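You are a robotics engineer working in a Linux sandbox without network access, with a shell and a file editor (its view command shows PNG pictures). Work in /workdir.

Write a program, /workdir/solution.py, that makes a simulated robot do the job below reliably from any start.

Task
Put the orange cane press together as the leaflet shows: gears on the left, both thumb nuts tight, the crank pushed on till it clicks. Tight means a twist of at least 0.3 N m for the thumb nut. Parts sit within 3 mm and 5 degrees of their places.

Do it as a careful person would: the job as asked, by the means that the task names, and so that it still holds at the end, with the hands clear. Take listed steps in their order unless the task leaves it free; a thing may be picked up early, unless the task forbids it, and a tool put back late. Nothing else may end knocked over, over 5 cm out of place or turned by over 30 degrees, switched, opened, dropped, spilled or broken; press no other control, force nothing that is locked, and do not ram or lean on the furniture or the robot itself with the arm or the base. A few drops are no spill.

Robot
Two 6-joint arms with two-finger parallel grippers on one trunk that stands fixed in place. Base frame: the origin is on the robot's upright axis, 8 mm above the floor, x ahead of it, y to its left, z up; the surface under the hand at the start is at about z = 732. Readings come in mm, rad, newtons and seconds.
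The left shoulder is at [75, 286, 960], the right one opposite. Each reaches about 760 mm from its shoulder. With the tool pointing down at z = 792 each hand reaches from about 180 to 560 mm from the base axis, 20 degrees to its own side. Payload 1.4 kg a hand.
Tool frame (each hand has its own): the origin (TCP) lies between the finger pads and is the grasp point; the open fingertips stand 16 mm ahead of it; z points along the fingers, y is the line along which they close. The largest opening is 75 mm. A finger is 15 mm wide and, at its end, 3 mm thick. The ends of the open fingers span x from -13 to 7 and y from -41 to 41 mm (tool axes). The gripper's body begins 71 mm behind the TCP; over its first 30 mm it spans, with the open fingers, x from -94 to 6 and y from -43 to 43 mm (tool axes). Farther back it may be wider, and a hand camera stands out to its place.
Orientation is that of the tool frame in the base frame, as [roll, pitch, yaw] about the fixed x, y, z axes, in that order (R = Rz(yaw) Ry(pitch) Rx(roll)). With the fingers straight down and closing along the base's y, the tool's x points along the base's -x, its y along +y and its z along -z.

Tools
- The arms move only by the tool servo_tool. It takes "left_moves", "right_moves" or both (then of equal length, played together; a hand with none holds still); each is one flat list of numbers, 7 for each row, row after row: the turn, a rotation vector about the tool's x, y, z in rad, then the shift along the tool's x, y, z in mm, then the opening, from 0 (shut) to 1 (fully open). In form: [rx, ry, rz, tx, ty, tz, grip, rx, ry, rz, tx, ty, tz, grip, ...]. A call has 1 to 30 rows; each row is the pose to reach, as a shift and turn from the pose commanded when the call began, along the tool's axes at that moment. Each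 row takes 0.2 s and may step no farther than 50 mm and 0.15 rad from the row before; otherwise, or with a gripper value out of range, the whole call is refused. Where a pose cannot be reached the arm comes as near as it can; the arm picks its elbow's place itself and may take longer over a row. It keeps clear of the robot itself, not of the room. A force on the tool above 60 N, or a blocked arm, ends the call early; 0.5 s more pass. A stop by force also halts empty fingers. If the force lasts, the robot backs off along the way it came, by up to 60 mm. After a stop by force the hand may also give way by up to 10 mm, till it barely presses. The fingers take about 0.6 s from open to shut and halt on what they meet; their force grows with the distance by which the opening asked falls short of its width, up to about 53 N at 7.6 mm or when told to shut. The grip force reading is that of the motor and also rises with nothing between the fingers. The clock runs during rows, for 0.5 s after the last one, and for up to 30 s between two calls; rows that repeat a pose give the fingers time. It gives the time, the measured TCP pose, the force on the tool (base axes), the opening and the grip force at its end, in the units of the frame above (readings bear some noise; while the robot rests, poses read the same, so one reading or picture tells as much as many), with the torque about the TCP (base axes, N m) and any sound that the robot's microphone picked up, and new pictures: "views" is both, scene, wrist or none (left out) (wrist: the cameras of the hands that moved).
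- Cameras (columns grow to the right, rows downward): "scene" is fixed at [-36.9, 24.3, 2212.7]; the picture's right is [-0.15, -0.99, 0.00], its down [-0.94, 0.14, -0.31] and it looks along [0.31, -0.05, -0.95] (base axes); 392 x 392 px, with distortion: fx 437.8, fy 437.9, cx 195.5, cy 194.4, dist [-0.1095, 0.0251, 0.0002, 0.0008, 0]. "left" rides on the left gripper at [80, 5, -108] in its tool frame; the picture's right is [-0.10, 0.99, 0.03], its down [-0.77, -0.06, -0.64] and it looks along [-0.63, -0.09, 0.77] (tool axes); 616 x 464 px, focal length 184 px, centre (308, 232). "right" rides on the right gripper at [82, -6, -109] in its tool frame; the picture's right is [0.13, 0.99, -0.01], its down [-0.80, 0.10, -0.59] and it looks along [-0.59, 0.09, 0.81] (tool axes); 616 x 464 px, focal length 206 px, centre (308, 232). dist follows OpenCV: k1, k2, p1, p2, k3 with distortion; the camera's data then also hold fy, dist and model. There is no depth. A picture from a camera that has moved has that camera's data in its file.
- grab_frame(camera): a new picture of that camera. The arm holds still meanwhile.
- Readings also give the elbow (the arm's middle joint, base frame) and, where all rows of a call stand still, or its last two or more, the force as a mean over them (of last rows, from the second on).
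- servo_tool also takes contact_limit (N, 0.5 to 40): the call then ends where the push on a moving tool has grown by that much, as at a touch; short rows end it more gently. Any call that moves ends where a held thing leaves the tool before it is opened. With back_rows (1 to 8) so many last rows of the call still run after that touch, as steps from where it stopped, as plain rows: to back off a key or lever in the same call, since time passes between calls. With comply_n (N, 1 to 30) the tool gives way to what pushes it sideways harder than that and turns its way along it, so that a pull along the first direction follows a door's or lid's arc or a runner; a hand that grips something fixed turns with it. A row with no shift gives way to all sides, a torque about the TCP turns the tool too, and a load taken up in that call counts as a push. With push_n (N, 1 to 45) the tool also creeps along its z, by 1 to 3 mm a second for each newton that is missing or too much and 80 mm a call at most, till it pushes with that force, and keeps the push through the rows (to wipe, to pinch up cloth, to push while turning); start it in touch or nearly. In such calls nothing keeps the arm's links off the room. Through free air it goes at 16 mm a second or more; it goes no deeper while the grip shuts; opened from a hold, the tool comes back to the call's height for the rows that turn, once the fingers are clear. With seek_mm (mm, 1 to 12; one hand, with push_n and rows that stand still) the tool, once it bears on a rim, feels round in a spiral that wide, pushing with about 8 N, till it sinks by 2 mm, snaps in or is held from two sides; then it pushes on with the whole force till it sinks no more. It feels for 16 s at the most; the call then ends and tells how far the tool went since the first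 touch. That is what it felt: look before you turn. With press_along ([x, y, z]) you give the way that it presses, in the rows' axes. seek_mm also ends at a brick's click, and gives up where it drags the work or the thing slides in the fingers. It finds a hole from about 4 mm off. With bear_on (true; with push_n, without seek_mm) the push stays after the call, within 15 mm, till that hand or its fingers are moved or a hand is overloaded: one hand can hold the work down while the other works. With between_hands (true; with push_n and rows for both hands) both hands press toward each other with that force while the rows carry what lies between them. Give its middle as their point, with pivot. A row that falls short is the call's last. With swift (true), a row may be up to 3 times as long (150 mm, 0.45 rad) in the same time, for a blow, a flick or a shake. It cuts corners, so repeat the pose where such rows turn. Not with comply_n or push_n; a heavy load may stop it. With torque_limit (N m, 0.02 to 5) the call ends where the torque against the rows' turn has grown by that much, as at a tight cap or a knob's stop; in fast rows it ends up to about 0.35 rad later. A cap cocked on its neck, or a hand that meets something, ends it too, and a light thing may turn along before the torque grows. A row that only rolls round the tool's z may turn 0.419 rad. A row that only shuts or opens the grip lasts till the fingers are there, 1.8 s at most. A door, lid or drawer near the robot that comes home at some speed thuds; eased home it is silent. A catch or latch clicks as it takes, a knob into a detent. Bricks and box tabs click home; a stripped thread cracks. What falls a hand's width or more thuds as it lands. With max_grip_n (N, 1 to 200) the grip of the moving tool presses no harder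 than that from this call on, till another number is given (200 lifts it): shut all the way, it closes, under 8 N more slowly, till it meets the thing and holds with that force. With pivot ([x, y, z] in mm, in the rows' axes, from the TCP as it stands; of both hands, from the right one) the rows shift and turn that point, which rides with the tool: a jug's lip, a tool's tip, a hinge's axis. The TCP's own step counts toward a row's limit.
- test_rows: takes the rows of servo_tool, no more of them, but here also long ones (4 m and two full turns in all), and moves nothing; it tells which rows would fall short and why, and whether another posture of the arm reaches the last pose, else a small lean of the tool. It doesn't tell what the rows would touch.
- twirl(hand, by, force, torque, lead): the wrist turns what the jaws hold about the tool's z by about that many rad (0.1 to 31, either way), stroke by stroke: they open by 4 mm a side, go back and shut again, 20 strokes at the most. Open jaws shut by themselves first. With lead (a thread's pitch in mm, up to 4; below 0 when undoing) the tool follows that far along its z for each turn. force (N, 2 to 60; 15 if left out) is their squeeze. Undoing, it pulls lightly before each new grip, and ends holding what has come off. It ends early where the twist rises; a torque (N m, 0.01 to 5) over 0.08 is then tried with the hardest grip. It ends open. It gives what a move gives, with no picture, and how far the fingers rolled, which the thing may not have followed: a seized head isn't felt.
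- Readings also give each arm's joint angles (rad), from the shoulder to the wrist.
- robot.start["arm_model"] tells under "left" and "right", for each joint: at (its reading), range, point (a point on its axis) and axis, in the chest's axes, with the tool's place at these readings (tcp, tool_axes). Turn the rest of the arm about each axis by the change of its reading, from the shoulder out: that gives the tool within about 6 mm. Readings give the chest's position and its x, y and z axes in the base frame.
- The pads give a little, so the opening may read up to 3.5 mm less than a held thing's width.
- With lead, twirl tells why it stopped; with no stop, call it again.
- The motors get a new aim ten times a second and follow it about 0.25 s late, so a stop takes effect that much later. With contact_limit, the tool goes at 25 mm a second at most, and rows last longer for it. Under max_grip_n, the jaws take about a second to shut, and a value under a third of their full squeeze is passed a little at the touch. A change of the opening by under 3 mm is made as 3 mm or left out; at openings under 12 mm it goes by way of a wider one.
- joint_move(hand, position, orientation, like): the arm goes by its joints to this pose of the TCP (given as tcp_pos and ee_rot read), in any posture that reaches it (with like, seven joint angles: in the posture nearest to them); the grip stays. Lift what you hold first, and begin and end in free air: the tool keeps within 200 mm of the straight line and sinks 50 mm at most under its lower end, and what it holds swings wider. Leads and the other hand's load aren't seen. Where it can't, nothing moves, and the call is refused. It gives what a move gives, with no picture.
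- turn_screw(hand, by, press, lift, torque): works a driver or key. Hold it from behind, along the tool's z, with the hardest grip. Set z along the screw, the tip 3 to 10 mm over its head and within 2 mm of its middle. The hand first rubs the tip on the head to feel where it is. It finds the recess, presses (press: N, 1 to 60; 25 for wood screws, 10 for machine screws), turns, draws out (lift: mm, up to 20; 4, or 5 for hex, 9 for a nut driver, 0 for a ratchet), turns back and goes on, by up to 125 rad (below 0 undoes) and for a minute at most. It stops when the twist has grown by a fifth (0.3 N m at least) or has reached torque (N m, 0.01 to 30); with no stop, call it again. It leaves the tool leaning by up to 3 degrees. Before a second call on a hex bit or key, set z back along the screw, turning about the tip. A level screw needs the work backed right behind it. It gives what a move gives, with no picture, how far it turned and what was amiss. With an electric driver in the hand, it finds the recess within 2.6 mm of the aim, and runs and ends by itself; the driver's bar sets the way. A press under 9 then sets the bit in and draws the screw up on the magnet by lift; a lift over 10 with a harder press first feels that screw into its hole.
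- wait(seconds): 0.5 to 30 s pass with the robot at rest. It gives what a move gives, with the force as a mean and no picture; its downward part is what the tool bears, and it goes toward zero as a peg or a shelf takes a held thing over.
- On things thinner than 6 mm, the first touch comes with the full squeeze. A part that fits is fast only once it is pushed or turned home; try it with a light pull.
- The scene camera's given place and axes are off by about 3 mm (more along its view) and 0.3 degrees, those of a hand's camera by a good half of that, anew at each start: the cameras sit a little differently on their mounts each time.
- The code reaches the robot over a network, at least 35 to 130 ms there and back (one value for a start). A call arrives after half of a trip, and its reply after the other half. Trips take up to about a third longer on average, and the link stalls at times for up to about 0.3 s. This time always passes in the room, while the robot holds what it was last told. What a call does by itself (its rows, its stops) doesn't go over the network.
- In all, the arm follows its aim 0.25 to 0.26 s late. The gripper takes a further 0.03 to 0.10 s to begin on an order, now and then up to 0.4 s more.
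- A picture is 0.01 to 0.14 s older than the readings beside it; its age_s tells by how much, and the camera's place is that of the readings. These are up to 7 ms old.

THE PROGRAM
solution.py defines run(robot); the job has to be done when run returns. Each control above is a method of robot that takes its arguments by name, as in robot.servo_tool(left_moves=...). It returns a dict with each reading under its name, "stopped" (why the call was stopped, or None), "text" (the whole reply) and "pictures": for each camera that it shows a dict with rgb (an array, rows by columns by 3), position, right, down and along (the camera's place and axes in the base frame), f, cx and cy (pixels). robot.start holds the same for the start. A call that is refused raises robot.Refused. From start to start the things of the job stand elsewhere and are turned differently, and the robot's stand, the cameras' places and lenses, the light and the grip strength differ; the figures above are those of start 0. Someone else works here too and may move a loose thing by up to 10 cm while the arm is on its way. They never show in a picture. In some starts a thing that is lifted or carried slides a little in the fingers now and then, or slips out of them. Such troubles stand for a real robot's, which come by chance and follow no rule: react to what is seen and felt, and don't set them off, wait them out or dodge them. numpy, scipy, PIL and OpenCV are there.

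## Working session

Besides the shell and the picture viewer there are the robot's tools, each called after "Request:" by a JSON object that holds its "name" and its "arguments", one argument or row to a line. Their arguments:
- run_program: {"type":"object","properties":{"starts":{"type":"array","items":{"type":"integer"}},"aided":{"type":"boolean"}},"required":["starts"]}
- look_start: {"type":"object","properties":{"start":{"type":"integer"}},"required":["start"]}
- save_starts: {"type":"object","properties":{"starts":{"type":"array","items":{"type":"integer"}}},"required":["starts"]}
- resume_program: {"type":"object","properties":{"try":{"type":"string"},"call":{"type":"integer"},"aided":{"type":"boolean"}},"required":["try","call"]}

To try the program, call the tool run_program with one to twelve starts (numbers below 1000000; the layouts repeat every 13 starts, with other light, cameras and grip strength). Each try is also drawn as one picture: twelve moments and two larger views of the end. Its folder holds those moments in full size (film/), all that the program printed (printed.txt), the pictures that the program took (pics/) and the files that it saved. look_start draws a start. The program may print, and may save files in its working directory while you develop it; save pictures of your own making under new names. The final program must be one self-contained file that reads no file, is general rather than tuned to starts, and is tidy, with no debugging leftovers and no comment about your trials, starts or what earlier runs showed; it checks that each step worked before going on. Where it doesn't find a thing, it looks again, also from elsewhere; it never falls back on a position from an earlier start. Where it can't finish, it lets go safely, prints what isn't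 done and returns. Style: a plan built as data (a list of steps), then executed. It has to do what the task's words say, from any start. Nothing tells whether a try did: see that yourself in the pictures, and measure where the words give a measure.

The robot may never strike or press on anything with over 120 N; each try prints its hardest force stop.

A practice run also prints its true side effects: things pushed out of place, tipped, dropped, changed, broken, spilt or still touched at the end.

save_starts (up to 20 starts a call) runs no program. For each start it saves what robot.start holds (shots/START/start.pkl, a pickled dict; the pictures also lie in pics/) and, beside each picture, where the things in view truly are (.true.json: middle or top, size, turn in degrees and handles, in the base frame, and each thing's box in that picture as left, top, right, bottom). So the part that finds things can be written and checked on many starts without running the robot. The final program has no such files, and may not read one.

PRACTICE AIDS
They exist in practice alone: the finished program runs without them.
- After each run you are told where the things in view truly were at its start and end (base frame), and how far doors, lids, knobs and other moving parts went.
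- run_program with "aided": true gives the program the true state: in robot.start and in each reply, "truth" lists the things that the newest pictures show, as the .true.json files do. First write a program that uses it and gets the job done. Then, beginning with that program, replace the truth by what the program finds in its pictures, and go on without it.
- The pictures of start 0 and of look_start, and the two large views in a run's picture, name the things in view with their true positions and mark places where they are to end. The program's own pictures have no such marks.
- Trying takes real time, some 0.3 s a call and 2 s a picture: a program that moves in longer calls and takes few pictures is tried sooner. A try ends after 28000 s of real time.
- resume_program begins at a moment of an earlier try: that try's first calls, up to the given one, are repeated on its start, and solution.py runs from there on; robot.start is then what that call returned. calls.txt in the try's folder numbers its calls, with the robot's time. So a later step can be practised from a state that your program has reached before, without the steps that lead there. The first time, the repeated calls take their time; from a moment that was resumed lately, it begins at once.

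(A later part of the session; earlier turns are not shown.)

```bash
cd /workdir && cat src/p9*.py
```

```text
# ------------------------------------------------------------------------------------- the work

SURVEY = ((-15, 340, 1020, 5), (5, 430, 1060, 28), (35, 420, 1060, 25), (55, 350, 1020, 5))
MOST_MOVES, MOST_REFITS = 24, 3
TIGHT, EMPTY = 0.5, 0.9
GROPING = np.array([0.6 * math.sqrt(k) * turn("z", 2.4 * k)[:2, 0] for k in range(36)])


class Worker:
    """Looks, moves and fetches things. `out` lists the hands that are not parked, in the order in which they came."""

    def __init__(self, robot):
        self.robot, self.belief = robot, Filter()
        self.hands = [Hand(robot, side, self.belief) for side in SIDES]
        self.world = World(self.belief, self.hands, robot.start["pictures"]["scene"])
        self.hands[0].partner, self.hands[1].partner = self.hands[::-1]
        self.out, self.surveys = [], 0

    def scene(self):
        return self.world.scene_view(self.robot.grab_frame(camera="scene")["pictures"]["scene"])

    def begin(self):
        """Lifts both arms and swings them aside."""
        for hand in self.hands:
            hand.rest_here()
            lifted, parked = hand.q - (0, 0.35, 0, 0, 0, 0), stance(hand.side, *PARKED)
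            hand.glide([lifted, np.r_[parked[0], lifted[1:]], parked], opening=FULL_OPENING)
            hand.rest_here()

    def look_around(self):
        """Views of the whole table from all cameras, each time from slightly other places."""
        self.park()
        views, change = [self.scene()], (0, 10, -10)[self.surveys % 3] * np.array([1, 0, -1, 0])
        self.surveys += 1
        for hand in self.hands:
            for place in SURVEY + change:
                hand.glide([stance(hand.side, *place)], opening=FULL_OPENING)
                views.insert(1, self.world.hand_view(hand, hand.picture()))
            hand.glide([stance(hand.side, *place) for place in (SURVEY[2], SURVEY[1], PARKED)])
        return views

    def survey(self, extra=()):
        """Finds the frame, and the parts that are not known yet or no longer where they were."""
        world, views = self.world, self.look_around()

        def rating(thing):
            return max(world.observe(view, thing) for view in views) if thing else UNSEEN

        untouched = world.frame is None
        if untouched:
            world.frame = world.discover(views[:1] if self.surveys == 1 else views, FRAME, (np.abs(AREA_X - 480) < 230) & (np.abs(AREA_Y) < 350))
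            if rating(world.frame) < LIKELY:
                world.things, world.frame = [], None
                raise Setback("the frame is not seen")
            world.find_table_top(views)
        else:
            for thing in [thing for thing in [world.frame] + world.loose_things() if rating(thing) < LIKELY and thing.kind.grips]:
                world.forget(thing)
        wanted = ON_THE_TABLE + extra
        for kind in wanted:
            if len(world.find(kind)) < wanted.count(kind):
                thing = world.discover(views, kind, world.table_top * world.trust, kind.rests + kind.falls * (not untouched))
                if thing and rating(thing) < (SURE if kind in extra else UNSEEN):
                    world.forget(thing)
                elif thing:
                    thing.has_fallen = not untouched
            if kind is BLUE and untouched:
                world.find_rest(views)

    def travel(self, hand, q, opening=None):
        route = [hand.q, *Room(self.world, hand, beside=[hand.partner.q]).route(q, max(hand.width, opening or 0))]
        hand.drag = (hand.drag + USUAL_DRAG) / 2
        hand.glide(route[1:], opening=opening)
        hand.weigh(route[-2])

    def go(self, hand, tool, opening=None, alone=True):
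        """Takes a hand to a pose by a clear way; if it is to be alone, the other one makes room first."""
        if alone:
            self.park(but=hand)
        self.out += [hand] * (hand not in self.out)
        self.travel(hand, hand.joints(tool), opening)

    def park(self, but=None):
        while self.out not in ([], [but]):
            self.travel(self.out[-1], stance(self.out[-1].side, *PARKED))
            self.out.pop()

    def look(self, hand, subject=None):
        """Takes a picture with a hand's camera and learns from the things near it, but for the subject."""
        world = self.world
        view = world.hand_view(hand, hand.picture())
        hand.forget_views()
        world.take_bearings(view, hand)
        for thing in world.loose_things():
            if thing is not subject and norm(origin(thing.pose() - view.pose())) < 330:
                self.belief.loosen(thing.place, world.lying(thing.place.value, 0.7, 0.02))
                world.observe(view, thing, 0.5)
        return view

    def watch(self, hand, thing, beside=None):
        """Takes a hand to where its camera sees a thing well, alone or beside the other one at these postures."""
        hand.tried.append(best_view(self.world, hand, thing, beside))
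        self.go(hand, hand.tried[-1], FULL_OPENING, not beside)

    def look_at_load(self, thing):
        """Sees how a thing sits in the fingers, as it may have slid."""
        views = [self.look(hand, thing) for hand in self.out[::-1]]
        if not self.world.track(views, thing, twist_spread((0.4, 0.1, 0.4), (0.004, 0.012, 0.004), inv(thing.place.value))):
            raise Setback(f"the {thing.kind.name} is not seen in the fingers")

    def make_sure(self, hand, thing, tool):
        """Looks whether a thing is still at its place. Gives a tool pose at the thing, set right by that look."""
        world, grip = self.world, inv(thing.pose()) @ tool
        if world.confirm(self.look(hand, thing), thing) < LIKELY:
            world.trust[around(thing.pose(), 30)] *= 0.6
            world.forget(thing)
            raise Setback(f"the {thing.kind.name} is gone")
        if np.abs(difference(thing.pose() @ grip, tool) / tolerance(15, 15, 15, 14)).max() > 1:
            raise Setback(f"the {thing.kind.name} is not where it was")
        return thing.pose() @ grip

    def draw_nearer(self, thing):
        """Drags a thing that cannot be gripped where it lies."""
        hand, tool, way = best_pull(self.world, thing)
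        hand.tried.append(tool)
        self.go(hand, raised(tool, 40 * Z), 0)
        tool = self.make_sure(hand, thing, tool)
        hand.feel(between(hand.pose(), tool, 4))
        hand.rub(np.vstack([[tool] * 3, between(tool, raised(tool, way), 5)]), 5)
        hand.slide(raised(tool, way + 50 * Z))
        place = raised(thing.place.value, way)
        self.belief.reset(thing.place, place, self.world.lying(place, 10, 0.2))
        self.world.confirm(self.look(hand, thing), thing)

    def seize(self, hand, thing, tool, way, grip, width):
        """Comes down a way to a tool pose at a thing and shuts the fingers on it."""
        opening = opening_for(width)
        hand.glide(hand.line(hand.pose(), raised(tool, 40 * unit(way)), raised(tool, 5 * Z)), 12, opening)
        hand.settle(raised(tool, 4 * Z), tolerance(1.5, 1.5, 4, 2), tries=4)
        hand.settle(tool, tolerance(2, 2, 1.3, 2.5), tries=4)
        arrived = np.abs(difference(hand.pose(), tool) / tolerance(6, 6, 4, 7)).max() < 1
        if arrived:
            hand.grip(0)
        if not max(EMPTY, width - 3.5) < hand.width < width + 1.5:
            hand.grip(opening)
            hand.slide(raised(tool, way))
            raise Setback(f"the fingers {'missed' if arrived else 'did not get to'} the {thing.kind.name}")
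        place = twist(untwist(inv(hand.pose()) @ tool) * (1, 0, 1, 0, 1, 0)) @ inv(grip)
        self.world.hand_over(thing, hand, place, twist_spread((2.5, 0.7, 2.5), (0.015, 0.02, 0.015), inv(place)))
        hand.bear(thing.kind.weight, apply(place, [thing.kind.balance])[0])

    def pick(self, thing, planner):
        """Takes a thing from the table."""
        choice = planner.best_grip(thing, self.out[:1])
        if choice is None:
            return self.draw_nearer(thing)
        hand, same, grip, width = choice
        thing.place.value = thing.place.value @ same
        tool = thing.pose() @ grip
        hand.tried.append(tool)
        self.go(hand, raised(tool, way_out(tool)), FULL_OPENING)
        self.seize(hand, thing, self.make_sure(hand, thing, tool), way_out(tool), grip, width)
        thing.home, thing.grip = thing.pose(), inv(thing.place.value)
        hand.slide(raised(hand.pose(), way_out(tool)))

    def lay(self, hand, thing, spot, pose):
        """Lowers the held thing to a pose below it, by touch, and lets it drop onto the spot."""
        world = self.world
        hand.feel(between(hand.pose(), pose @ inv(thing.place.value), 2))
        place = shift(*origin(thing.pose() - pose)[:2]) @ inv(world.table.pose()) @ spot
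        hand.release(20)
        world.hand_over(thing, world.table, place, world.lying(place, 3, 0.08))
        hand.slide(raised(hand.pose(), way_out(hand.pose())))

    def set_down(self, hand, thing, spot, tool):
        pose, corners = tool @ thing.place.value, self.world.scale * thing.kind.shape.corners
        pose = shift(z=apply(spot, corners)[:, 2].min() - apply(pose, corners)[:, 2].min()) @ pose
        self.go(hand, raised(pose, 45 * Z) @ inv(thing.place.value))
        self.look_at_load(thing)
        hand.feel(between(hand.pose(), raised(pose, 10 * Z) @ inv(thing.place.value), 4))
        if hand.settle(raised(pose, 7 * Z), tolerance(4, 4, 4, 1.5), thing.place.value, tries=3) > 2.5:
            self.world.trust[around(spot, 30)] *= 0.9
            hand.slide(raised(hand.pose(), 30 * Z))
            raise Setback("something lies in the way")
        self.lay(hand, thing, spot, pose)

    def put_back(self, thing):
        """Lays the held thing where it was taken from."""
        thing.place.value = inv(thing.grip)
        self.go(thing.carrier, raised(thing.home, way_out(thing.home @ thing.grip)) @ thing.grip)
        self.lay(thing.carrier, thing, thing.home, thing.home)

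    def enter(self, hand, thing, step, release):
        """Brings the held thing into the mouth of its seat; if it meets the rim, tries a little aside.

        Gives its poses on the way in, by the way that is left.
        """
        world, mouth = self.world, step.entry

        def on_way(left, aside=0.0):
            way = max(left - step.drops[release], 0) * step.direction + aside
            return world.frame.pose() @ world.sized(raised(step.releases[release], way))

        tools = np.array([on_way(left) for left in (0, step.entry, step.entry + step.hover)]) @ inv(thing.place.value)
        hand.tried.append(tools[0])
        self.go(hand, tools[-1])
        with contextlib.suppress(Setback):
            margins = np.array([15 * Z, 20 * SIDES[hand.side] * Y, -50 * tools[0, :3, 2]])
            self.watch(hand.partner, thing, list(hand.joints(raised(tools[:, None], margins).reshape(-1, 4, 4))))
        self.look_at_load(thing)
        for aside in step.play * GROPING[:step.tries] @ [X, np.cross(X, step.direction)]:
            hand.drag = (hand.drag + USUAL_DRAG) / 2
            hand.slide(*(on_way(mouth + spare, aside) @ inv(thing.place.value) for spare in (12, 9)))
            axes = world.frame.pose()[:3, :3]
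            turns, tangent = hand.arc(axes @ step.direction, thing.place.value)
            axes += np.outer(tangent - axes @ step.direction, step.direction)
            for _ in range(3):
                self.look_at_load(thing)
                before = thing.pose()
                miss = hand.settle(raised(on_way(mouth, aside), 7 * tangent), step.aim, thing.place.value, axes)
                if miss < 1 and norm(origin(thing.pose() - before)) < 6:
                    break
            for beyond in (0, 6):
                hand.swing(turns * (step.entry - step.probe - beyond - self.way_left(thing, step)))
                depth = step.entry - self.way_left(thing, step)
                if depth > 0.7 * step.probe:
                    return on_way
            mouth = step.entry - np.clip(depth - 3, -2.5, 2.5)
        hand.slide(on_way(step.entry + step.hover) @ inv(thing.place.value))
        raise Setback(f"the {thing.kind.name} did not find its way in")

    def way_left(self, thing, step):
        """How far a thing is from its seat along the way in, going by its foremost corner."""
        world, corners = self.world, thing.kind.shape.corners
        now = apply(world.sized(inv(world.frame.pose()) @ thing.pose(), -1), corners)
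        return (now @ step.direction).min() - (apply(step.seat, corners) @ step.direction).min()

    def let_go(self, hand, thing, pose):
        hand.release(12)

    def shove_home(self, hand, thing, pose):
        """Lets the pan go on its near stop; the fingertip outside it shoves it off, so that it drops between the stops."""
        frame = self.world.frame.pose()
        hand.settle(pose, tolerance(1.2, 0.5, 1.2, (0.6, 2, 0.5)), thing.place.value, frame)
        start = hand.pose()
        hand.release(12)
        tips = np.sort(apply(inv(frame) @ start, box(3, hand.width / 2, [2 * PAD]))[:, 0])
        goal = raised(start, frame[:3, :3] @ (-0.5 - PAN_EDGE * self.world.scale - tips[1], 0, 3))
        for short in (9, 3, 0):
            hand.settle(raised(goal, -short * frame[:3, 0]), tolerance(0.6 + short / 4, 0.8, 2, 1.5), axes=frame, tries=4)
        hand.glide(hand.line(goal, raised(goal, 3 * Z - 6 * frame[:3, 0])), 12, hand.width + 12)

    def leave(self, hand, thing, step, way):
        self.world.hand_over(thing, self.world.frame, self.world.sized(step.seat), twist_spread(1.5, 0.03))
        hand.slide(raised(hand.pose(), way))

    def lower_in(self, hand, thing, step, release):
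        """Lowers the held thing into its seat and lets it go. It is lined up anew at each stop and where it snags."""
        drop, grip = step.drops[release], inv(thing.place.value)
        way, left_at = (step.entry + step.hover - drop) * Z, inv(step.seat) @ shift(step.shove, 0, -drop) @ step.releases[release]
        thing.last_hold = hand, self.world.sized(left_at) @ grip, way, grip, hand.width
        on_way, stops, snags = self.enter(hand, thing, step, release), [*step.stops, drop], 0
        while snags < 3:
            hand.feel(between(hand.pose(), on_way(stops[0]) @ inv(thing.place.value), 3))
            left = self.way_left(thing, step) + 2
            if left > stops[0] + 8:
                snags, stops[-1] = snags + 1, step.drops.max()
            else:
                left = stops.pop(0)
                if not stops:
                    step.let_go(self, hand, thing, on_way(drop))
                    return self.leave(hand, thing, step, way)
            with contextlib.suppress(Setback):
                self.look_at_load(thing)
            hand.settle(on_way(left), tolerance(0.8, 0.7, 2.5, 1.0), thing.place.value, self.world.frame.pose(), 5)
        hand.slide(on_way(step.entry + step.hover) @ inv(thing.place.value))
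        raise Setback(f"the {thing.kind.name} did not go in")

    def push_on(self, hand, thing, step, release):
        """Slides the held crank onto its shaft and pushes ever harder till it clicks.

        A light pull tries it; then light pushes bring the roller back to the middle of its play.
        """
        def left_after(*forces):
            for force in forces:
                hand.push(force * inwards, hub)
            return self.way_left(thing, step)

        on_way, clicks = self.enter(hand, thing, step, release), hand.clicks
        inwards, hub = -self.world.frame.pose()[:3, :3] @ step.direction, thing.place.value
        for force, (x, z) in zip(range(3, 60, 3), np.vstack([0 * GROPING[:6], 6 * GROPING])):
            if hand.clicks == clicks and (force < 10 or self.way_left(thing, step) < 6):
                hand.push(force * inwards, hub @ shift(x, 0, z))
        innermost, pulled = left_after(10, 4, 0), left_after(-3, -4)
        if hand.clicks == clicks or pulled > 11:
            hand.feel(between(hand.pose(), on_way(step.entry + step.hover) @ inv(hub), 4))
            if self.way_left(thing, step) > step.entry:
                raise Setback(f"the {thing.kind.name} did not click")
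        for force in np.arange(1.2, 6, 0.2):
            if left_after(force, 0) < innermost + 0.6 * ROLLER_PLAY:
                break
        thing.fitted = True
        hand.release(12)
        self.leave(hand, thing, step, -50 * hand.pose()[:3, 2])

    def take_out(self, thing):
        """Takes a thing out of the frame as it was put in. Tells whether the fingers can get at it."""
        hand, approach, way, grip, width = thing.last_hold
        tool = thing.pose() @ approach
        if np.isinf(Room(self.world, hand, thing).crowding(tool, way, width + 6)):
            return False
        self.go(hand, raised(tool, way), opening_for(width))
        self.look(hand)
        self.seize(hand, thing, thing.pose() @ approach, way, grip, width)
        hand.slide(raised(tool, way))
        return True

    def inspect(self, thing, step):
        """Looks for a thing on the way to its seat, from ever more sides if in doubt. Tells whether it is seen to sit amiss."""
        world, seat, views = self.world, self.world.sized(step.seat), []
        places = raised(seat, np.arange(0, step.entry, 7)[:, None] * step.direction)
        for hand in 2 * sorted(self.hands, key=lambda hand: hand not in self.out[:1]):
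            with contextlib.suppress(Setback):
                self.watch(hand, thing)
                views.append(self.look(hand, thing))
            seen = world.locate(views, thing, places, lambda _: twist_spread((1.5, 1.5, 2.5), 0.04)) >= LIKELY
            if seen and np.abs(difference(thing.place.value, seat) / step.within).max() < 1:
                return False
        if not seen:
            self.survey((thing.kind,))
            if len(world.find(thing.kind)) > ON_THE_TABLE.count(thing.kind):
                world.forget(thing)
                raise Setback(f"the {thing.kind.name} has fallen out")
        return seen

    def check_seat(self, thing, step):
        """Makes sure that a thing has come to its seat. If not, it is taken out again."""
        if self.inspect(thing, step) and thing.refits < MOST_REFITS:
            thing.refits += 1
            if self.take_out(thing):
                raise Setback(f"the {thing.kind.name} did not sit right")
        self.world.hand_over(thing, self.world.frame, self.world.sized(step.seat), twist_spread(0.5, 0.01))
        thing.fitted = True

    def screw_down(self, nut, step):
        """Turns a nut down its stud, stroke by stroke, till it sits on the plate and has twice not yielded to the twist."""
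        world, seat = self.world, self.world.sized(step.seat)
        hand, stroke = best_stroke(world, world.frame.pose() @ seat, nut)
        world.hand_over(nut, world.frame, raised(seat, THREAD_LENGTH * Z), twist_spread((0.4, 0.4, 4), (0.01, 0.01, 0.2)))
        hand.tried.append(nut.pose() @ stroke[0])
        self.go(hand, raised(hand.tried[-1], way_out(hand.tried[-1], 35)), opening_for(NUT_WIDTH))
        stops = misses = 0
        for _ in range(round(4 * math.pi * THREAD_LENGTH / THREAD_PITCH / STROKE_STEP / (len(stroke) - 1))):
            self.belief.loosen(nut.place, twist_spread((0, 0, 1), (0, 0, 0.1)))
            misses += world.observe(self.look(hand, nut), nut) < LIKELY
            height = max(0, (nut.place.value - seat)[2, 3])
            if stops > 1 or misses > 3:
                break
            tools = world.frame.pose() @ raised(seat, height * Z) @ stroke
            hand.slide(tools[0])
            if hand.settle(tools[0], tolerance(2, 2, 1.5, 3), tries=3) > 3:
                break
            hand.grip(0)
            gripped = abs(hand.width - NUT_WIDTH * world.scale) < 4
            stopped = gripped and not hand.rub(tools[1:], 5 * (height > 6), torque_limit=TIGHT)
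            hand.grip(opening_for(NUT_WIDTH))
            path = hand.joints(tools)
            gone = norm(path - hand.q).argmin()
            stops, misses = stops + 1 if stopped and gone * STROKE_STEP < 35 * DEG else 0, misses + 2 * (not gripped)
            hand.glide(path[gone::-1], 50)
        hand.slide(raised(hand.pose(), way_out(hand.pose(), 35)))
        nut.fitted = stops > 1 and height < 3
        if not nut.fitted:
            self.inspect(nut, step)
            raise Setback("the nut did not go down tight")

    def advance(self, step, planner):
        """Does the next thing that the step needs. Tells whether the step is done."""
        world = self.world
        parts = [thing for thing in world.find(step.kind) if not thing.fitted]
        if not parts:
            raise Setback(f"no {step.kind.name} is seen")
        thing = min(parts, key=lambda part: (part.carrier is world.table, norm(origin(part.pose() - world.frame.pose()))))
        if thing.carrier is world.table:
            self.pick(thing, planner)
        elif thing.carrier is world.frame:
            step.finish(self, thing, step)
        else:
            try:
                self.look_at_load(thing)
                release, spot = planner.best_place(thing)
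            except Setback:
                self.put_back(thing)
                raise
            if spot is None:
                step.fit(self, thing.carrier, thing, step, release)
            else:
                self.set_down(thing.carrier, thing, *spot)
        return thing.fitted

    def held_things(self):
        return [thing for thing in self.world.things if thing.carrier in self.hands]

    def take_stock(self, step):
        """Looks for what has slipped from the fingers, and for parts if none of the step's kind is left to fit."""
        world, seat = self.world, self.world.sized(step.seat)
        for thing in self.held_things():
            if thing.carrier.width <= EMPTY:
                thing.carrier.release(12)
                if thing.last_hold and norm(origin(world.frame.pose() @ seat - thing.pose())[:2]) < 30:
                    world.hand_over(thing, world.frame, seat, twist_spread(1.5, 0.03))
                    self.inspect(thing, step)
                else:
                    world.forget(thing)
                    self.survey()
        if all(thing.fitted for thing in world.find(step.kind)):
            self.survey()

    def carry_out(self, step):
        planner = None
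        for hand in self.hands:
            hand.tried.clear()
        for _ in range(MOST_MOVES):
            try:
                self.take_stock(step)
                planner = planner or Planner(self.world, step)
                if self.advance(step, planner):
                    return True
            except (Setback, self.robot.Refused) as setback:
                print(f"{step.title}: {setback}")
        for thing in self.held_things():
            with contextlib.suppress(Setback, self.robot.Refused):
                self.put_back(thing)
        return False


# ------------------------------------------------------------------------------------- the plan

@dataclass(eq=False)
class Step:
    """One part to fit. It comes to its `seat` in the frame against `direction`, and meets its guides `entry` before.

    It is lined up there within `aim`, held in one of the `attitudes`, and let go one of the `drops` short of the seat.
    """
    title: str
    kind: Kind
    seat: np.ndarray
    attitudes: np.ndarray
    entry: float
    aim: np.ndarray
    play: float
    hover: float = 38
    drops: tuple = (0,)
    direction: tuple = (0, 0, 1)
    stops: tuple = ()
    shove: float = 0
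    within: tuple = tuple(tolerance(4, 4, 5, 7))
    probe: float = 8
    tries: int = 12
    fit: callable = Worker.lower_in
    let_go: callable = Worker.let_go
    finish: callable = Worker.check_seat

    def __post_init__(self):
        self.direction = np.array(self.direction, float)
        which, self.drops = grid(np.arange(len(self.attitudes)), self.drops)
        self.releases = raised(self.seat @ self.attitudes[which], self.drops[:, None] * self.direction)


EITHER_WAY = turn("z", np.array([0, math.pi]))
FAR_EDGE_UP = np.vstack([shift(-PAN_EDGE - 6) @ turn("y", -tilt * DEG) @ shift(PAN_EDGE) @ EITHER_WAY for tilt in (25, 30, 35, 40)])


def bearing_steps(kind, height, drops):
    return [Step(f"{side} {kind.name}", kind, shift(0, -SIDES[side] * CHEEK_Y, height), EITHER_WAY, POST_TOP - height,
                 tolerance(0.9, 0.45, 3.5, (1.8, 1.8, 1.0)), 1.0, drops=drops) for side in SIDES]


def roller_step(kind, height):
    return Step(kind.name, kind, shift(z=height), turn("y", ANY_TURN), POST_TOP + 22 - height, tolerance(2.5, 1.5, 5, 1.5), 2.0, 30, (1, 5), stops=(30,))


def nut_step(side):
    seat = shift(SIDES[side] * STUD_X, -SIDES[side] * CHEEK_Y, POST_TOP + PLATE_THICKNESS)
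    return Step(f"{side} thumb nut", NUT, seat, turn("z", ANY_TURN), STUD_TOP - seat[2, 3], tolerance(0.4, 0.4, 3.5, (1.5, 1.5, 8)), 0.8, 25,
                (THREAD_LENGTH,), finish=Worker.screw_down)


PLAN = [
    Step("juice pan", PAN, shift(z=BASE_TOP), FAR_EDGE_UP, POST_TOP - BASE_TOP - 9, tolerance(3.0, 1.2, 5, 1.5), 2.0, 25,
         (7,), stops=(60, 16), shove=16, within=tolerance(3.5, 1.3, 2, (4, 2.2, 4)), probe=14, let_go=Worker.shove_home),
    *bearing_steps(BRASS, SLOT_FOOT, (24, 32, 40, 48, 56, 64)),
    roller_step(GREEN, GREEN_AXIS),
    *bearing_steps(WHITE, GREEN_AXIS, (0, 8, 16, 24)),
    roller_step(BLUE, BLUE_AXIS),
    *bearing_steps(BLACK, BLUE_AXIS, (8, 14)),
    Step("top plate", PLATE, shift(z=POST_TOP), EITHER_WAY, STUD_TOP - POST_TOP, tolerance(0.55, 0.55, 3, (1.3, 1.3, 0.4)), 1.2, 25),
    *map(nut_step, SIDES),
    Step("crank", CRANK, shift(0, 18 - BLUE_END, BLUE_AXIS + 2), turn("y", np.arange(-90, 91, 15) * DEG), 18,
         tolerance(0.4, 3.5, 0.4, (1.2, 5, 1.2)), 1.0, 25, direction=(0, -1, 0), probe=15, tries=36, fit=Worker.push_on),
]


def run(robot):
    worker = Worker(robot)
    with contextlib.suppress(Setback, robot.Refused):
        worker.begin()
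    undone = list(itertools.dropwhile(worker.carry_out, PLAN))
    with contextlib.suppress(Setback, robot.Refused):
        worker.park()
    print("Not done: " + ", ".join(step.title for step in undone) if undone else "The press is put together.")
```

```bash
cd /workdir && cat src/p4*.py && grep -n "SHELF" src/*.py && cat dev/t147.py && cat dev/pl.py
```

```text
# ----------------------------------------------------------------------------- kinds of things

PAD = 8
LEANS = np.arange(-55, 56, 5) * DEG
ALL_ROUND = np.r_[LEANS, np.arange(60, 301, 10) * DEG]
ANY_TURN = np.arange(0, 360, 15) * DEG


def grips(point, closing, width, leans=LEANS, cost=0.0, half=(0, 0, 0)):
    """(tool pose, width, cost) for each lean about the y of `closing`, with the camera on either side.

    The middle of the pads lies at the point, or by `half` out from it towards the hand.
    """
    poses = closing @ turn("y", leans) @ POINTING_DOWN
    poses = shift(*(point - poses[:, :3, 2] * half).T) @ poses @ shift(z=-PAD)
    return [(T @ turn("z", flip), width, cost) for T in poses for flip in (0, math.pi)]


ALONG_Y, ALONG_X = np.eye(4), turn("z", math.pi / 2)


@dataclass(eq=False)
class Kind:
    """`bulk` is the shape to keep clear of and `period` the range of turns on the table that look different.

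    `rests` are the usual ways to lie there and `falls` the others. Let go within `tip` of one, the thing drops into it.
    `turns` leave it as it was.
    """
    name: str
    shape: Shape
    grips: list = ()
    bulk: Shape = None
    period: float = math.pi
    rests: tuple = (np.eye(4),)
    falls: tuple = ()
    tip: float = 0.0
    turns: tuple = (np.eye(4),)
    scaled: bool = True
    weight: float = 0.2
    balance: tuple = (0, 0, 10)

    def __post_init__(self):
        self.bulk = self.bulk or self.shape


def bearing_kind(name, colour, weight, height, cradle_up, cradle_down):
    middle = np.array([0, 0, height / 2])
    holds = (grips(middle, ALONG_Y, 25, ALL_ROUND, 0.3, (10, 0, max(height / 2 - 10.5, 2.5)))
             + grips(middle, ALONG_Y, 25, ALL_ROUND, 0.0, (5, 0, max(height / 2 - 16, 0.5)))
             + grips(middle, ALONG_X, 40, ALL_ROUND, 2.0, (0, 0, max(height / 2 - 14, 1.5))))
    falls = [shift(z=12.5) @ turn("x", side * math.pi / 2) @ shift(*-middle) for side in (1, -1)]
    falls += [shift(z=20) @ turn("y", side * math.pi / 2) @ shift(*-middle) for side in (1, -1)]
    falls += [shift(z=height) @ turn("y", math.pi)] * (cradle_up != cradle_down)
    return Kind(name, bearing_shape(colour, height, cradle_up, cradle_down), holds,
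                dark_shape(6, box(20, 12.5, (0, height))), falls=tuple(falls), tip=0.5 * math.atan2(25, height), weight=weight)


def roller_kind(colour, end):
    holds = [grip for roll in (-15, -8, 0, 8, 15) for y, cost in ((-14, 0.8), (6, 0.0), (24, 0.5)) for grip in
             grips((0, y, 0), turn("y", roll * DEG) @ ALONG_X, 44, LEANS[1::2], cost + (roll / 10)**2, abs(roll) / 6)]
    holds += grips((0, 80.5, 0), ALONG_Y, 12, LEANS[1::2], 6.0, 16.5)
    bulk = dark_shape(8, *(lathe([(a, r), (b, r)], "y", sides=8) for a, b, r in ((-44, 44, 23), (-end, 75, 6.5), (74, 87, 27))))
    return Kind(colour + " gear roller", Shape(roller_solids(colour, end), 3), holds, bulk, 2 * math.pi,
                (shift(z=REST_AXIS),), (shift(z=23.5),), weight=4.8, balance=(0, 6, 0))


def pan_kind():
    holds = [grip for side in (-1, 1) for along in (-15, 0, 15) for grip in
             grips((side * 54, along, 16.5), ALONG_X, 2, cost=abs(along) / 40) + grips((along, side * 46, 16.5), ALONG_Y, 2, cost=abs(along) / 40)]
    return Kind("juice pan", pan_shape(), holds, weight=1.6)


def plate_kind():
    holds = [grip for y in (-13, 0, 13) for grip in grips((0, y, 19.5), ALONG_X, 15.5, cost=abs(y) / 8)]
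    return Kind("top plate", plate_shape(), holds + grips((0, 0, 20.5), ALONG_Y, 43, cost=1.0), weight=2.0)


def nut_kind():
    holds = grips((0, 0, 9.5), ALONG_Y, NUT_WIDTH, ALL_ROUND, half=(1, 0, 3.5))
    falls = (shift(z=NUT_HEIGHT) @ turn("y", math.pi), *(shift(-side * 10, 0, NUT_WIDTH / 2) @ turn("y", side * math.pi / 2) for side in (1, -1)))
    return Kind("thumb nut", nut_shape(), holds, falls=falls, tip=22 * DEG, turns=turn("z", ANY_TURN[:12]))


def crank_kind():
    holds = [grip for z, cost in ((-23, 0.0), (-30, 0.8), (-45, 2.5)) for grip in grips((0, -24, z), ALONG_Y, 8, np.arange(0, 360, 7.5) * DEG, cost)]
    rests = tuple(shift(z=12) @ turn("y", side * math.pi / 2) for side in (1, -1))
    return Kind("crank", crank_shape(), holds, None, 2 * math.pi, rests, weight=1.5, balance=(0, -28, -36))


FRAME = Kind("frame", frame_shape())
LEAFLET = Kind("leaflet", Shape([("print", prism([(-95, 0), (53, 265), (96, 0)], "y", (-210, 210)))], 8), scaled=False)
REST = Kind("roller rest", Shape(rest_solids(), 3), scaled=False)
GREEN, BLUE = roller_kind("green", GREEN_END), roller_kind("blue", BLUE_END)
PAN, PLATE, NUT, CRANK = pan_kind(), plate_kind(), nut_kind(), crank_kind()
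BRASS = bearing_kind("brass bearing", "yellow", 1.0, BRASS_HEIGHT, 1, 0)
WHITE = bearing_kind("white bearing", "white", 0.5, WHITE_HEIGHT, 1, 1)
BLACK = bearing_kind("black bearing", "dark", 0.4, BLACK_HEIGHT, 0, 1)
ON_THE_TABLE = (NUT, NUT, PLATE, GREEN, BLUE, PAN, BLACK, BLACK, CRANK, BRASS, BRASS, WHITE, WHITE)
src/p2_shapes.py:208:SHELF = dark_shape(50, box((-140, 178), 450, (804, 878)), lathe([(862, 45), (2000, 45)], "z", (-60, 0), 8))
src/p5_filter.py:207:            return [(gripper_shape(round(width)), tool(), 1.5), (SHELF, np.eye(4), 5)] + others
src/p6_world.py:66:            return [(SHELF, np.eye(4), 5)] + [(shape, T, 10) for arm, q, width in stances for shape, T in arm.bodies(q, width)]
src/p8_planner.py:56:        self.obstacles = [(SHELF, np.eye(4))] + [(thing.kind.bulk, world.body(thing)) for thing in world.things
from dv import *
w,i,n=load('/workdir/runs/038_start147/s83.pkl')
W=w.world
for h in w.hands: h.tried.clear()
p=Planner(W,PLAN[i]); t=min(W.find(BRASS),key=lambda t:norm(origin(t.pose()-W.frame.pose()))); print(origin(t.pose()),heading(t.pose())/DEG)
held=p.prospects(t); tools=t.pose()@p.grips
for k,h in enumerate(w.hands):
    r=Room(W,h); s=r.strain(tools,way_out(tools))
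    for g in np.flatnonzero(np.isfinite(s)):
        T=tools[g]; c=r.crowding(T,way_out(T),opening_for(p.widths[g]))
        if np.isfinite(c):
            cl=[[round(float(r.clearance([b])[0])) for b in h.bodies(h.joints(raised(T,a*way_out(T))),o)] for a,o in((0,opening_for(p.widths[g])),(1,opening_for(p.widths[g])),(1,75))]
            print(h.side,g,p.widths[g].round(),T[:3,2],s[g].round(1),round(c,1),held[k,g].round(1),cl)
print(p.best_grip(t))
names=['shelf']+[x.kind.name[:6] for x in W.things]+['oth']*5; parts=['grip','cam','up','fore','wrist']
for k,h in enumerate(w.hands):
    r=Room(W,h); s=r.strain(tools,way_out(tools))
    for g in np.flatnonzero(tools[:,2,2]<-.75):
        if 96<=g<192 or (g//2)%2: continue
        T=tools[g]; q=h.joints(T); bad=[]
        if np.isfinite(s[g]):
          for a in (0,1):
            for pn,b in zip(parts,h.bodies(h.joints(raised(T,a*way_out(T))),opening_for(p.widths[g]))):
                for nm,o in zip(names,r.obstacles):
                    d=gap(*b,*o)
                    if d<3: bad.append(f'{a}{pn}-{nm}:{d:.0f}')
        print(h.side[0],g,p.widths[g].round(),T[:2,2].round(1),'cam',T[:2,0].round(1),s[g].round(1),*(bad if np.isfinite(s[g]) else [q.round(1)]))
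print(JOINT_LOW,JOINT_HIGH)
from dv import *
for n in sys.argv[1:]:
    w=load(f'w{n}.pkl'); t0=time.time(); o=[]
    for a in w.arms: a.q=stance(a.side,*PARKED)
    for st in PLAN[:int(os.environ.get('N',99))]:
        p=Planner(w,st); t=[t for t in w.find(st.kind) if not t.fitted][0]; s=st.title.replace('left','L').replace('right','R')[:7]+':'
        for leg in range(4):
            try: c=p.best_grip(t)
            except Setback: s+=' NOSEAT'; break
            if c is None: s+=f' NOGRIP({origin(t.pose())[0]:.0f},{origin(t.pose())[1]:.0f})'; break
            h,same,g,h.width=c; t.place.value=t.place.value@same; t.home=t.pose(); h.q=h.joints(t.pose()@g); t.carrier=h; t.place.value=inv(g); tl=lambda T:round(math.acos(min(1,-T[2,2]))/DEG)
            s+=f' {h.side[0]}[{p.seat_costs.min():.1f}]{tl(h.pose())}'
            try: k,T=p.best_place(t); seat=T is None; T=w.frame.pose()@w.sized(st.releases[k]) if seat else T[0]
            except Setback: s+=' NOPLACE'; break
            finally: h.q=stance(h.side,*PARKED)
            s+=f'>{tl(T@g)}'
            if seat: s+=f'd{st.drops[k]:.0f}'; break
            t.carrier=w.table; t.place.value=inv(w.table.pose())@T
        t.carrier=w.frame; t.place.value=w.sized(st.seat); t.fitted=True; o.append(s)
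    print(n,' | '.join(o),round(time.time()-t0),flush=True)
```

```bash
cd /workdir && cat src/p2*.py | sed -n 95,208p; cat dev/harness.py
```

```text
        rows = self.edges.copy()
        front1, front2 = (((eye - rows[:, 0]) * rows[:, k]).sum(1) > 0 for k in (2, 3))
        rows[:, 4, 2] = np.where(front1 ^ front2, 1.0, 0.35) / (1 + (200 * rows[:, 4, 1] / norm(eye - rows[:, 0]))**4)
        rows = rows[(front1 ^ front2) | (front1 & (rows[:, 4, 0] > 0))]
        stride = len(rows) // most + 1
        rows = rows[::stride] * np.array([1, stride, 1, 1, 1])[:, None]
        return rows[~self.hides(eye, rows[:, 0])]

    def faces_seen(self, eye, most):
        """Points on the faces in sight, how squarely they are seen and their colours."""
        points, normals, colours = self.faces
        squarely = (unit(eye - points) * normals).sum(1)
        i = np.flatnonzero((squarely > 0.15) & ~np.isin(colours, PLAIN))
        i = i[::len(i) // most + 1]
        i = i[~self.hides(eye, points[i])]
        return points[i], squarely[i], colours[i]


# Sizes of the press at scale 1. Its x points away from the robot and its y to the gears' side.
PLAIN = ("steel", "fluted")
EDGE_SLACK = {"green": 1.2, "blue": 1.2, "fluted": 0.4}
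BASE_TOP, SLOT_FOOT, POST_TOP, STUD_TOP = 12, 46.5, 150, 175.3
CHEEK_Y, STUD_X = 58, 29
BRASS_HEIGHT, WHITE_HEIGHT, BLACK_HEIGHT = 22, 46.2, 33.8
GREEN_AXIS = SLOT_FOOT + BRASS_HEIGHT
BLUE_AXIS = GREEN_AXIS + WHITE_HEIGHT
GREEN_END, BLUE_END, ROLLER_PLAY = 72, 99, 5
PLATE_THICKNESS, NUT_HEIGHT, NUT_WIDTH, HUB_LENGTH = 8, 17, 29, 20
THREAD_LENGTH, THREAD_PITCH = 8.4, 1.25
REST_AXIS, REST_SPACING, PAN_EDGE = 32.5, 36.5, 55


def frame_shape():
    solids = [("warm", box(72, 100, (1, BASE_TOP)))]
    for side in (-1, 1):
        cheek = (side * (CHEEK_Y - 7.5), side * (CHEEK_Y + 7.5))
        foot = [(-55, BASE_TOP), (55, BASE_TOP), (41.7, SLOT_FOOT), (-41.7, SLOT_FOOT)]
        post = np.array([(14.7, SLOT_FOOT), (41.7, SLOT_FOOT), (41.7, POST_TOP), (16.3, POST_TOP), (14.7, POST_TOP - 3)])
        solids += [("warm", prism(outline, "y", cheek)) for outline in (foot, post, post * (-1, 1))]
        solids += [("steel", lathe([(POST_TOP, 4), (STUD_TOP, 4)], "z", (-side * STUD_X, side * CHEEK_Y), 12)),
                   ("warm", box((side * 57.5, side * 62), 30, (BASE_TOP, 17.5)))]
    return Shape(solids, 3)


def bearing_shape(colour, height, cradle_up, cradle_down):
    solids = []
    cradle = [(0, 6.5), (3.4, 5.4), (5.9, 3.0), (8.4, 0), (14, 0)]
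    for side in (-1, 1):
        solids += [box((side * 14, side * 20), (y * 8.6, y * 12.5), (0, height)) for y in (-1, 1)]
        for piece in zip(cradle, cradle[1:]):
            outline = [(side * x, z) for x, depth in piece for z in (cradle_down * depth, height - cradle_up * depth)]
            solids.append(prism(outline, "y", (-12.5, 12.5)))
    return Shape([(colour, solid) for solid in solids], 1.5)


def roller_solids(colour, end, at=(0, 0)):
    return [("fluted", lathe([(-44, 19), (-41, 22), (41, 22), (44, 19)], "y", at, 20)),
            ("steel", lathe([(-end, 5), (1 - end, 6), (87.5, 6)], "y", at, 16)),
            (colour, lathe([(74.5, 23.5), (86.5, 23.5)], "y", at, 20))]


def rest_solids():
    rails = [box((x + side * 16.5, x + side * 22.5), 38, (8, 18)) for x in (-REST_SPACING, REST_SPACING) for side in (-1, 1)]
    return [("warm", solid) for solid in [box(68.5, 45.5, (0, 8))] + rails]


def pan_shape():
    def rim(inset):
        arc = (48, 39.6) + (7 - inset) * np.array([(1, 0), (0.71, 0.71), (0, 1)])
        return np.vstack([arc, arc[::-1] * (-1, 1), -arc, arc[::-1] * (1, -1)])

    outer, inner = rim(0), rim(2)
    walls = [prism([outer[k - 1], outer[k], inner[k], inner[k - 1]], "z", (1.5, 24)) for k in range(12)]
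    return Shape([("steel", solid) for solid in walls + [prism(inner, "z", (1.5, 2.7))]], 3)


def plate_shape():
    holes = [((side * STUD_X, -side * CHEEK_Y, PLATE_THICKNESS), 5.5, 1) for side in (-1, 1)]
    return Shape([("steel", box(43, 75, (0, PLATE_THICKNESS))), ("dark", box(7, 21.5, (PLATE_THICKNESS, 30)))], 3, holes)


def nut_shape():
    knob, collar = lathe([(5, 15), (NUT_HEIGHT, 15)], "z", sides=12), lathe([(0, 9), (5, 9)], "z", sides=12)
    return Shape([("red", knob), ("yellow", collar)], 2, [((0, 0, NUT_HEIGHT), 4.2, 1), ((0, 0, 0), 4.2, -1)])


def crank_shape():
    """The origin is the mouth of the hub; the arm hangs down."""
    arm = [(side * x, end) for side in (-1, 1) for x, z in ((11.4, 3.3), (10.2, 7.7), (7, 10.8), (2.7, 12)) for end in (z, -75.5 - z)]
    return Shape([("steel", lathe([(0, 12), (-HUB_LENGTH, 12)], "y")),
                  ("steel", prism(arm, "y", (-HUB_LENGTH, -28))),
                  ("yellow", lathe([(-28, 8.2), (-36.5, 11.8), (-88, 11.8), (-91, 10.2)], "y", (0, -76)))], 2)


@functools.lru_cache(maxsize=None)
def gripper_shape(opening):
    """Fingers and gripper body in the tool frame, at an opening in whole mm."""
    solids = [box((-84, -4), 43, (-84, -69)), box((-92, 6), opening / 2 + 24, (-71, -58)),
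              box((-94, -70), 16, (-104, -71)), lathe([(-84, 29), (-190, 29)], "z", (-44, 0), 12)]
    tip, neck, root = [(-3, 2, 16), (4, 2, 16)], [(6, 8, -12), (-26, 8, -12)], [(-50, 17, -36), (-50, 24, -58)]
    for side in (-1, 1):
        for piece in (tip + neck, neck + root + [(6, 24, -58)], root + [(-92, 24, -55), (-92, 24, -58)]):
            solids.append(np.array([(x, side * (opening / 2 + y), z) for x, thick, z in piece for y in (0, thick)]))
    return Shape([("dark", solid) for solid in solids], 7)


def dark_shape(step, *solids):
    return Shape([("dark", solid) for solid in solids], step)


LINK_SHAPES = (dark_shape(30, box(38, 42, (-35, 300))),
               dark_shape(25, box((-35, 60), 45, (-35, 90)), box((0, 275), 32, (28, 92))),
               dark_shape(15, box((-30, 105), 36, (-32, 40)), box((40, 108), 32, (40, 100))))
SHELF = dark_shape(50, box((-140, 178), 450, (804, 878)), lathe([(862, 45), (2000, 45)], "z", (-60, 0), 8))
from dv import *
import traceback,json
class Proxy:
    def __init__(s,r): s.r=r; s.start=r.start; s.Refused=r.Refused; s.n=0; s.L=[]; s.truth=None; s.clock=0; s.k=0; s.swung=0; s.last=-9; s.rs=[]
    def __getattr__(s,name):
        def f(**k):
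            s.n+=1; o=getattr(s.r,name)(**k); s.L.append((s.n,name,k,{a:b for a,b in o.items() if a!='pictures'}))
            if o.get('truth') and o.get('pictures'): s.truth=o['truth']
            for c,p in (o.get('pictures') or {}).items():
                os.makedirs('raw',exist_ok=True); cv2.imwrite(f'raw/{s.n}.png',p['rgb'][...,::-1]); json.dump({a:np.array(b).tolist() for a,b in p.items() if a!='rgb'},open(f'raw/{s.n}.json','w'))
            s.clock=o.get('clock',s.clock)
            for l in o['text'].split('\n'):
                if any(x in l.lower() for x in('sound','heard','click','thud','crack')) or l.startswith('stopped') and 'grew' not in l and 'touch' not in l: print(f'   [{s.n}] !!',l[:200])
            return o
        return f
def install(P,cfg):
    def trace(cls,name,fmt):
        f=getattr(cls,name)
        def g(*a,**k):
            n=P.n; r=f(*a,**k); t=fmt(r,*a,**k)
            if t: print(f'  [{n}-{P.n}] {name}',t)
            return r
        setattr(cls,name,g)
    def fs(r,h,goal,within,point=np.eye(4),axes=np.eye(4),*a,**k): return f'{r:.1f} '+str((np.kron(np.eye(2),inv(axes[:3,:3]))@difference(h.pose()@point,goal)*np.repeat([1,1/DEG],3)).round(1))+f' F{h.force.round()}'
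    trace(Hand,'settle',fs)
    trace(Hand,'grip',lambda r,h,o,*a,**k:f'{o:.0f} -> {h.width}')
    trace(Hand,'weigh',lambda r,h,*a:h.weight and f'{h.weight:.2f} +-{h.weight_variance**.5:.2f} F{h.force.round()}')
    def fg(r,h,wp,*a,**k):
        if sys._getframe(2).f_code.co_name in('slide',): return 'off '+str((difference(h.pose(),h.pose(wp[-1]))*np.repeat([1,1/DEG],3)).round(1))+f' F{h.force.round()}'
    trace(Hand,'feel',lambda r,h,p:f'{r} off '+str((difference(h.pose(),p[-1])*np.repeat([1,1/DEG],3)).round(1))+f' F{h.force.round()}')
    if cfg.get('GLIDES'): trace(Hand,'glide',fg)
    trace(Hand,'play',lambda r,h,*a,**k:P.A.append((P.n,h.side,h.aim,h.q,h.force,h.moment,h.width,h.drag.copy())))
    trace(Planner,'best_grip',lambda r,p,t,*a:r and f'{r[0].side} at {origin(t.pose()).round()} tilt {math.acos(-(t.pose()@r[1]@r[2])[2,2])/DEG:.0f}')
    trace(Hand,'push',lambda r,h,f,p:f'{norm(f):.0f} F{h.force.round()}')
    wl=Worker.way_left
    def way_left(w,t,s):
        r=wl(w,t,s); f=sys._getframe(1)
        if f.f_code.co_name=='enter' and P.swung==P.n: P.swung=0; print(f'  depth {s.entry-r:.1f}',t.carrier.force)
        elif f.f_code.co_name in('lower_in','push_on'): print(f'  left {r:.1f}')
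        return r
    Worker.way_left=way_left
    trace(Hand,'swing',lambda r,h,t:setattr(P,'swung',P.n))
    def fc(r,w,t,s):
        W=w.world; m=[x for x in P.truth or () if t.kind.name in x['name']]; x=m and min(m,key=lambda x:norm(centre(W,t)-x['centre']))
        return f"off {(difference(P.loc,W.sized(s.seat))*np.repeat([1,1/DEG],3)).round(1)} "+(f"truth {x['centre']} {x['yaw']} {x['tilt']}" if x else '')
    for s in PLAN:
        if s.finish is Worker.check_seat: s.finish=lambda w,t,s:w.check_seat(t,s)
    trace(Worker,'check_seat',fc)
    def fl(r,w,v,t,*a): P.loc=t.place.value; return t.carrier is w.frame and f'{r:.2f}'
    trace(World,'locate',fl)
    trace(Worker,'survey',lambda r,w,*a:f'scale {w.world.scale:.3f} {origin(w.world.frame.pose()).round()} '+' '.join(t.kind.name[:5]+str(origin(t.pose()).round().astype(int)[:2]) for t in w.world.loose_things()))
    ob=World.observe; P.A=[]; os.makedirs('ov',exist_ok=True)
    def observe(w,v,t,*a,**k):
        b=inv(w.frame.pose())@t.pose(); r=ob(w,v,t,*a,**k); who=sys._getframe(1).f_code.co_name
        if t is w.frame:
            if r>getattr(v,'fr',9)+.035 and r>.43: print(f'  [{P.n}] REFRAME {v.fr:.2f} -> {r:.2f}')
            v.fr=max(r,getattr(v,'fr',-1))
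        P.rs.append(r)
        if who not in("look","survey","best_fit","rating") and not (a and a[0]==np.inf) and not who.startswith("<"):
            d=difference(inv(w.frame.pose())@t.pose(),b)*np.repeat([1,1/DEG],3); R=lambda x:'-' if x is None else '%.2f'%x
            print(f'  [{P.n}] {who} {R(r)} frame {R(getattr(v,"fr",None))} moved {d.round(1)}'+(' true '+str((-terr(w,t,P.truth)[0]+origin(w.frame.pose())).round(1)) if P.truth and terr(w,t,P.truth)[0] is not None else ''))
            cv2.imwrite(f'ov/{P.n}.jpg',label(draw(v,[(x.kind.shape,w.body(x),w.blockers(v,x)) for x in [t]+[x for x in w.things if x is w.frame or x.carrier is w.frame and x is not t]],3,crop=60,size=(520,520)),f'{P.n} {who} {R(r)}'))
        return r
    World.observe=observe
    tr=World.track
    def track(w,views,t,*a):
        b=inv(w.frame.pose())@t.pose(); P.rs=[]; r=tr(w,views,t,*a); d=difference(inv(w.frame.pose())@t.pose(),b)*np.repeat([1,1/DEG],3)
        m=[x for x in P.truth or () if t.kind.name in x['name']]; x=m and min(m,key=lambda x:norm(centre(w,t)-x['centre']))
        print(f'  [{P.n}] track',*(round(100*x) for x in P.rs),'fr',*(round(100*getattr(v,'fr',0)) for v in views),f'moved {d.round(1)}'+(f" true {(x['centre']-centre(w,t)+origin(w.frame.pose())).round(1)} tilt {math.acos(min(1,t.pose()[2,2]))/DEG:.1f}/{x['tilt']}" if x else ''))
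        for k,v in enumerate(views): cv2.imwrite(f'ov/{P.n+1-len(views)+k}.jpg',label(draw(v,[(x.kind.shape,w.body(x),w.blockers(v,x)) for x in [t]+[x for x in w.things if x is w.frame or x.carrier is w.frame and x is not t]],3,crop=45,size=(520,520)),f'{P.n+1-len(views)+k}'))
        return r
    World.track=track
def run(robot):
    sys.stdout=open('log.txt','w',buffering=1); cfg={}; exec(open('/workdir/dev/cfg.py').read(),globals(),cfg); P=Proxy(robot); install(P,cfg); t0=time.process_time()
    adv=Worker.advance
    def advance(w,step,planner):
        P.k=getattr(P,'k',0)+1 if getattr(P,'last',-9)>=P.n-1 else 0; P.last=P.n
        if P.k>30: raise RuntimeError('stuck')
        save((w,PLAN.index(step),P.n),f's{P.n}.pkl'); print(f'[{P.n}] {step.title} t={P.clock:.0f} cpu={time.process_time()-t0:.0f}'); return adv(w,step,planner)
    Worker.advance=advance
    try:
        if cfg.get('RESUME'): w,first,P.n=load('/workdir/runs/'+cfg['RESUME'],P)
        else: w,first=Worker(P),0; w.begin()
        if 'pre' in cfg: cfg['pre'](w,P)
        for i in cfg.get('STEPS',range(99)):
            if first<=i<len(PLAN) and not w.carry_out(PLAN[i]): print('GAVE UP'); break
        if 'STEPS' not in cfg: w.park()
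        save((w,i+1 if 'i' in dir() else first,P.n),f's{P.n}.pkl'); print('END',P.n,P.clock,time.process_time()-t0)
        if 'post' in cfg: cfg['post'](w,P)
    except Exception: traceback.print_exc(file=sys.stdout)
    pickle.dump((P.L,P.A),open('L.pkl','wb'))
```

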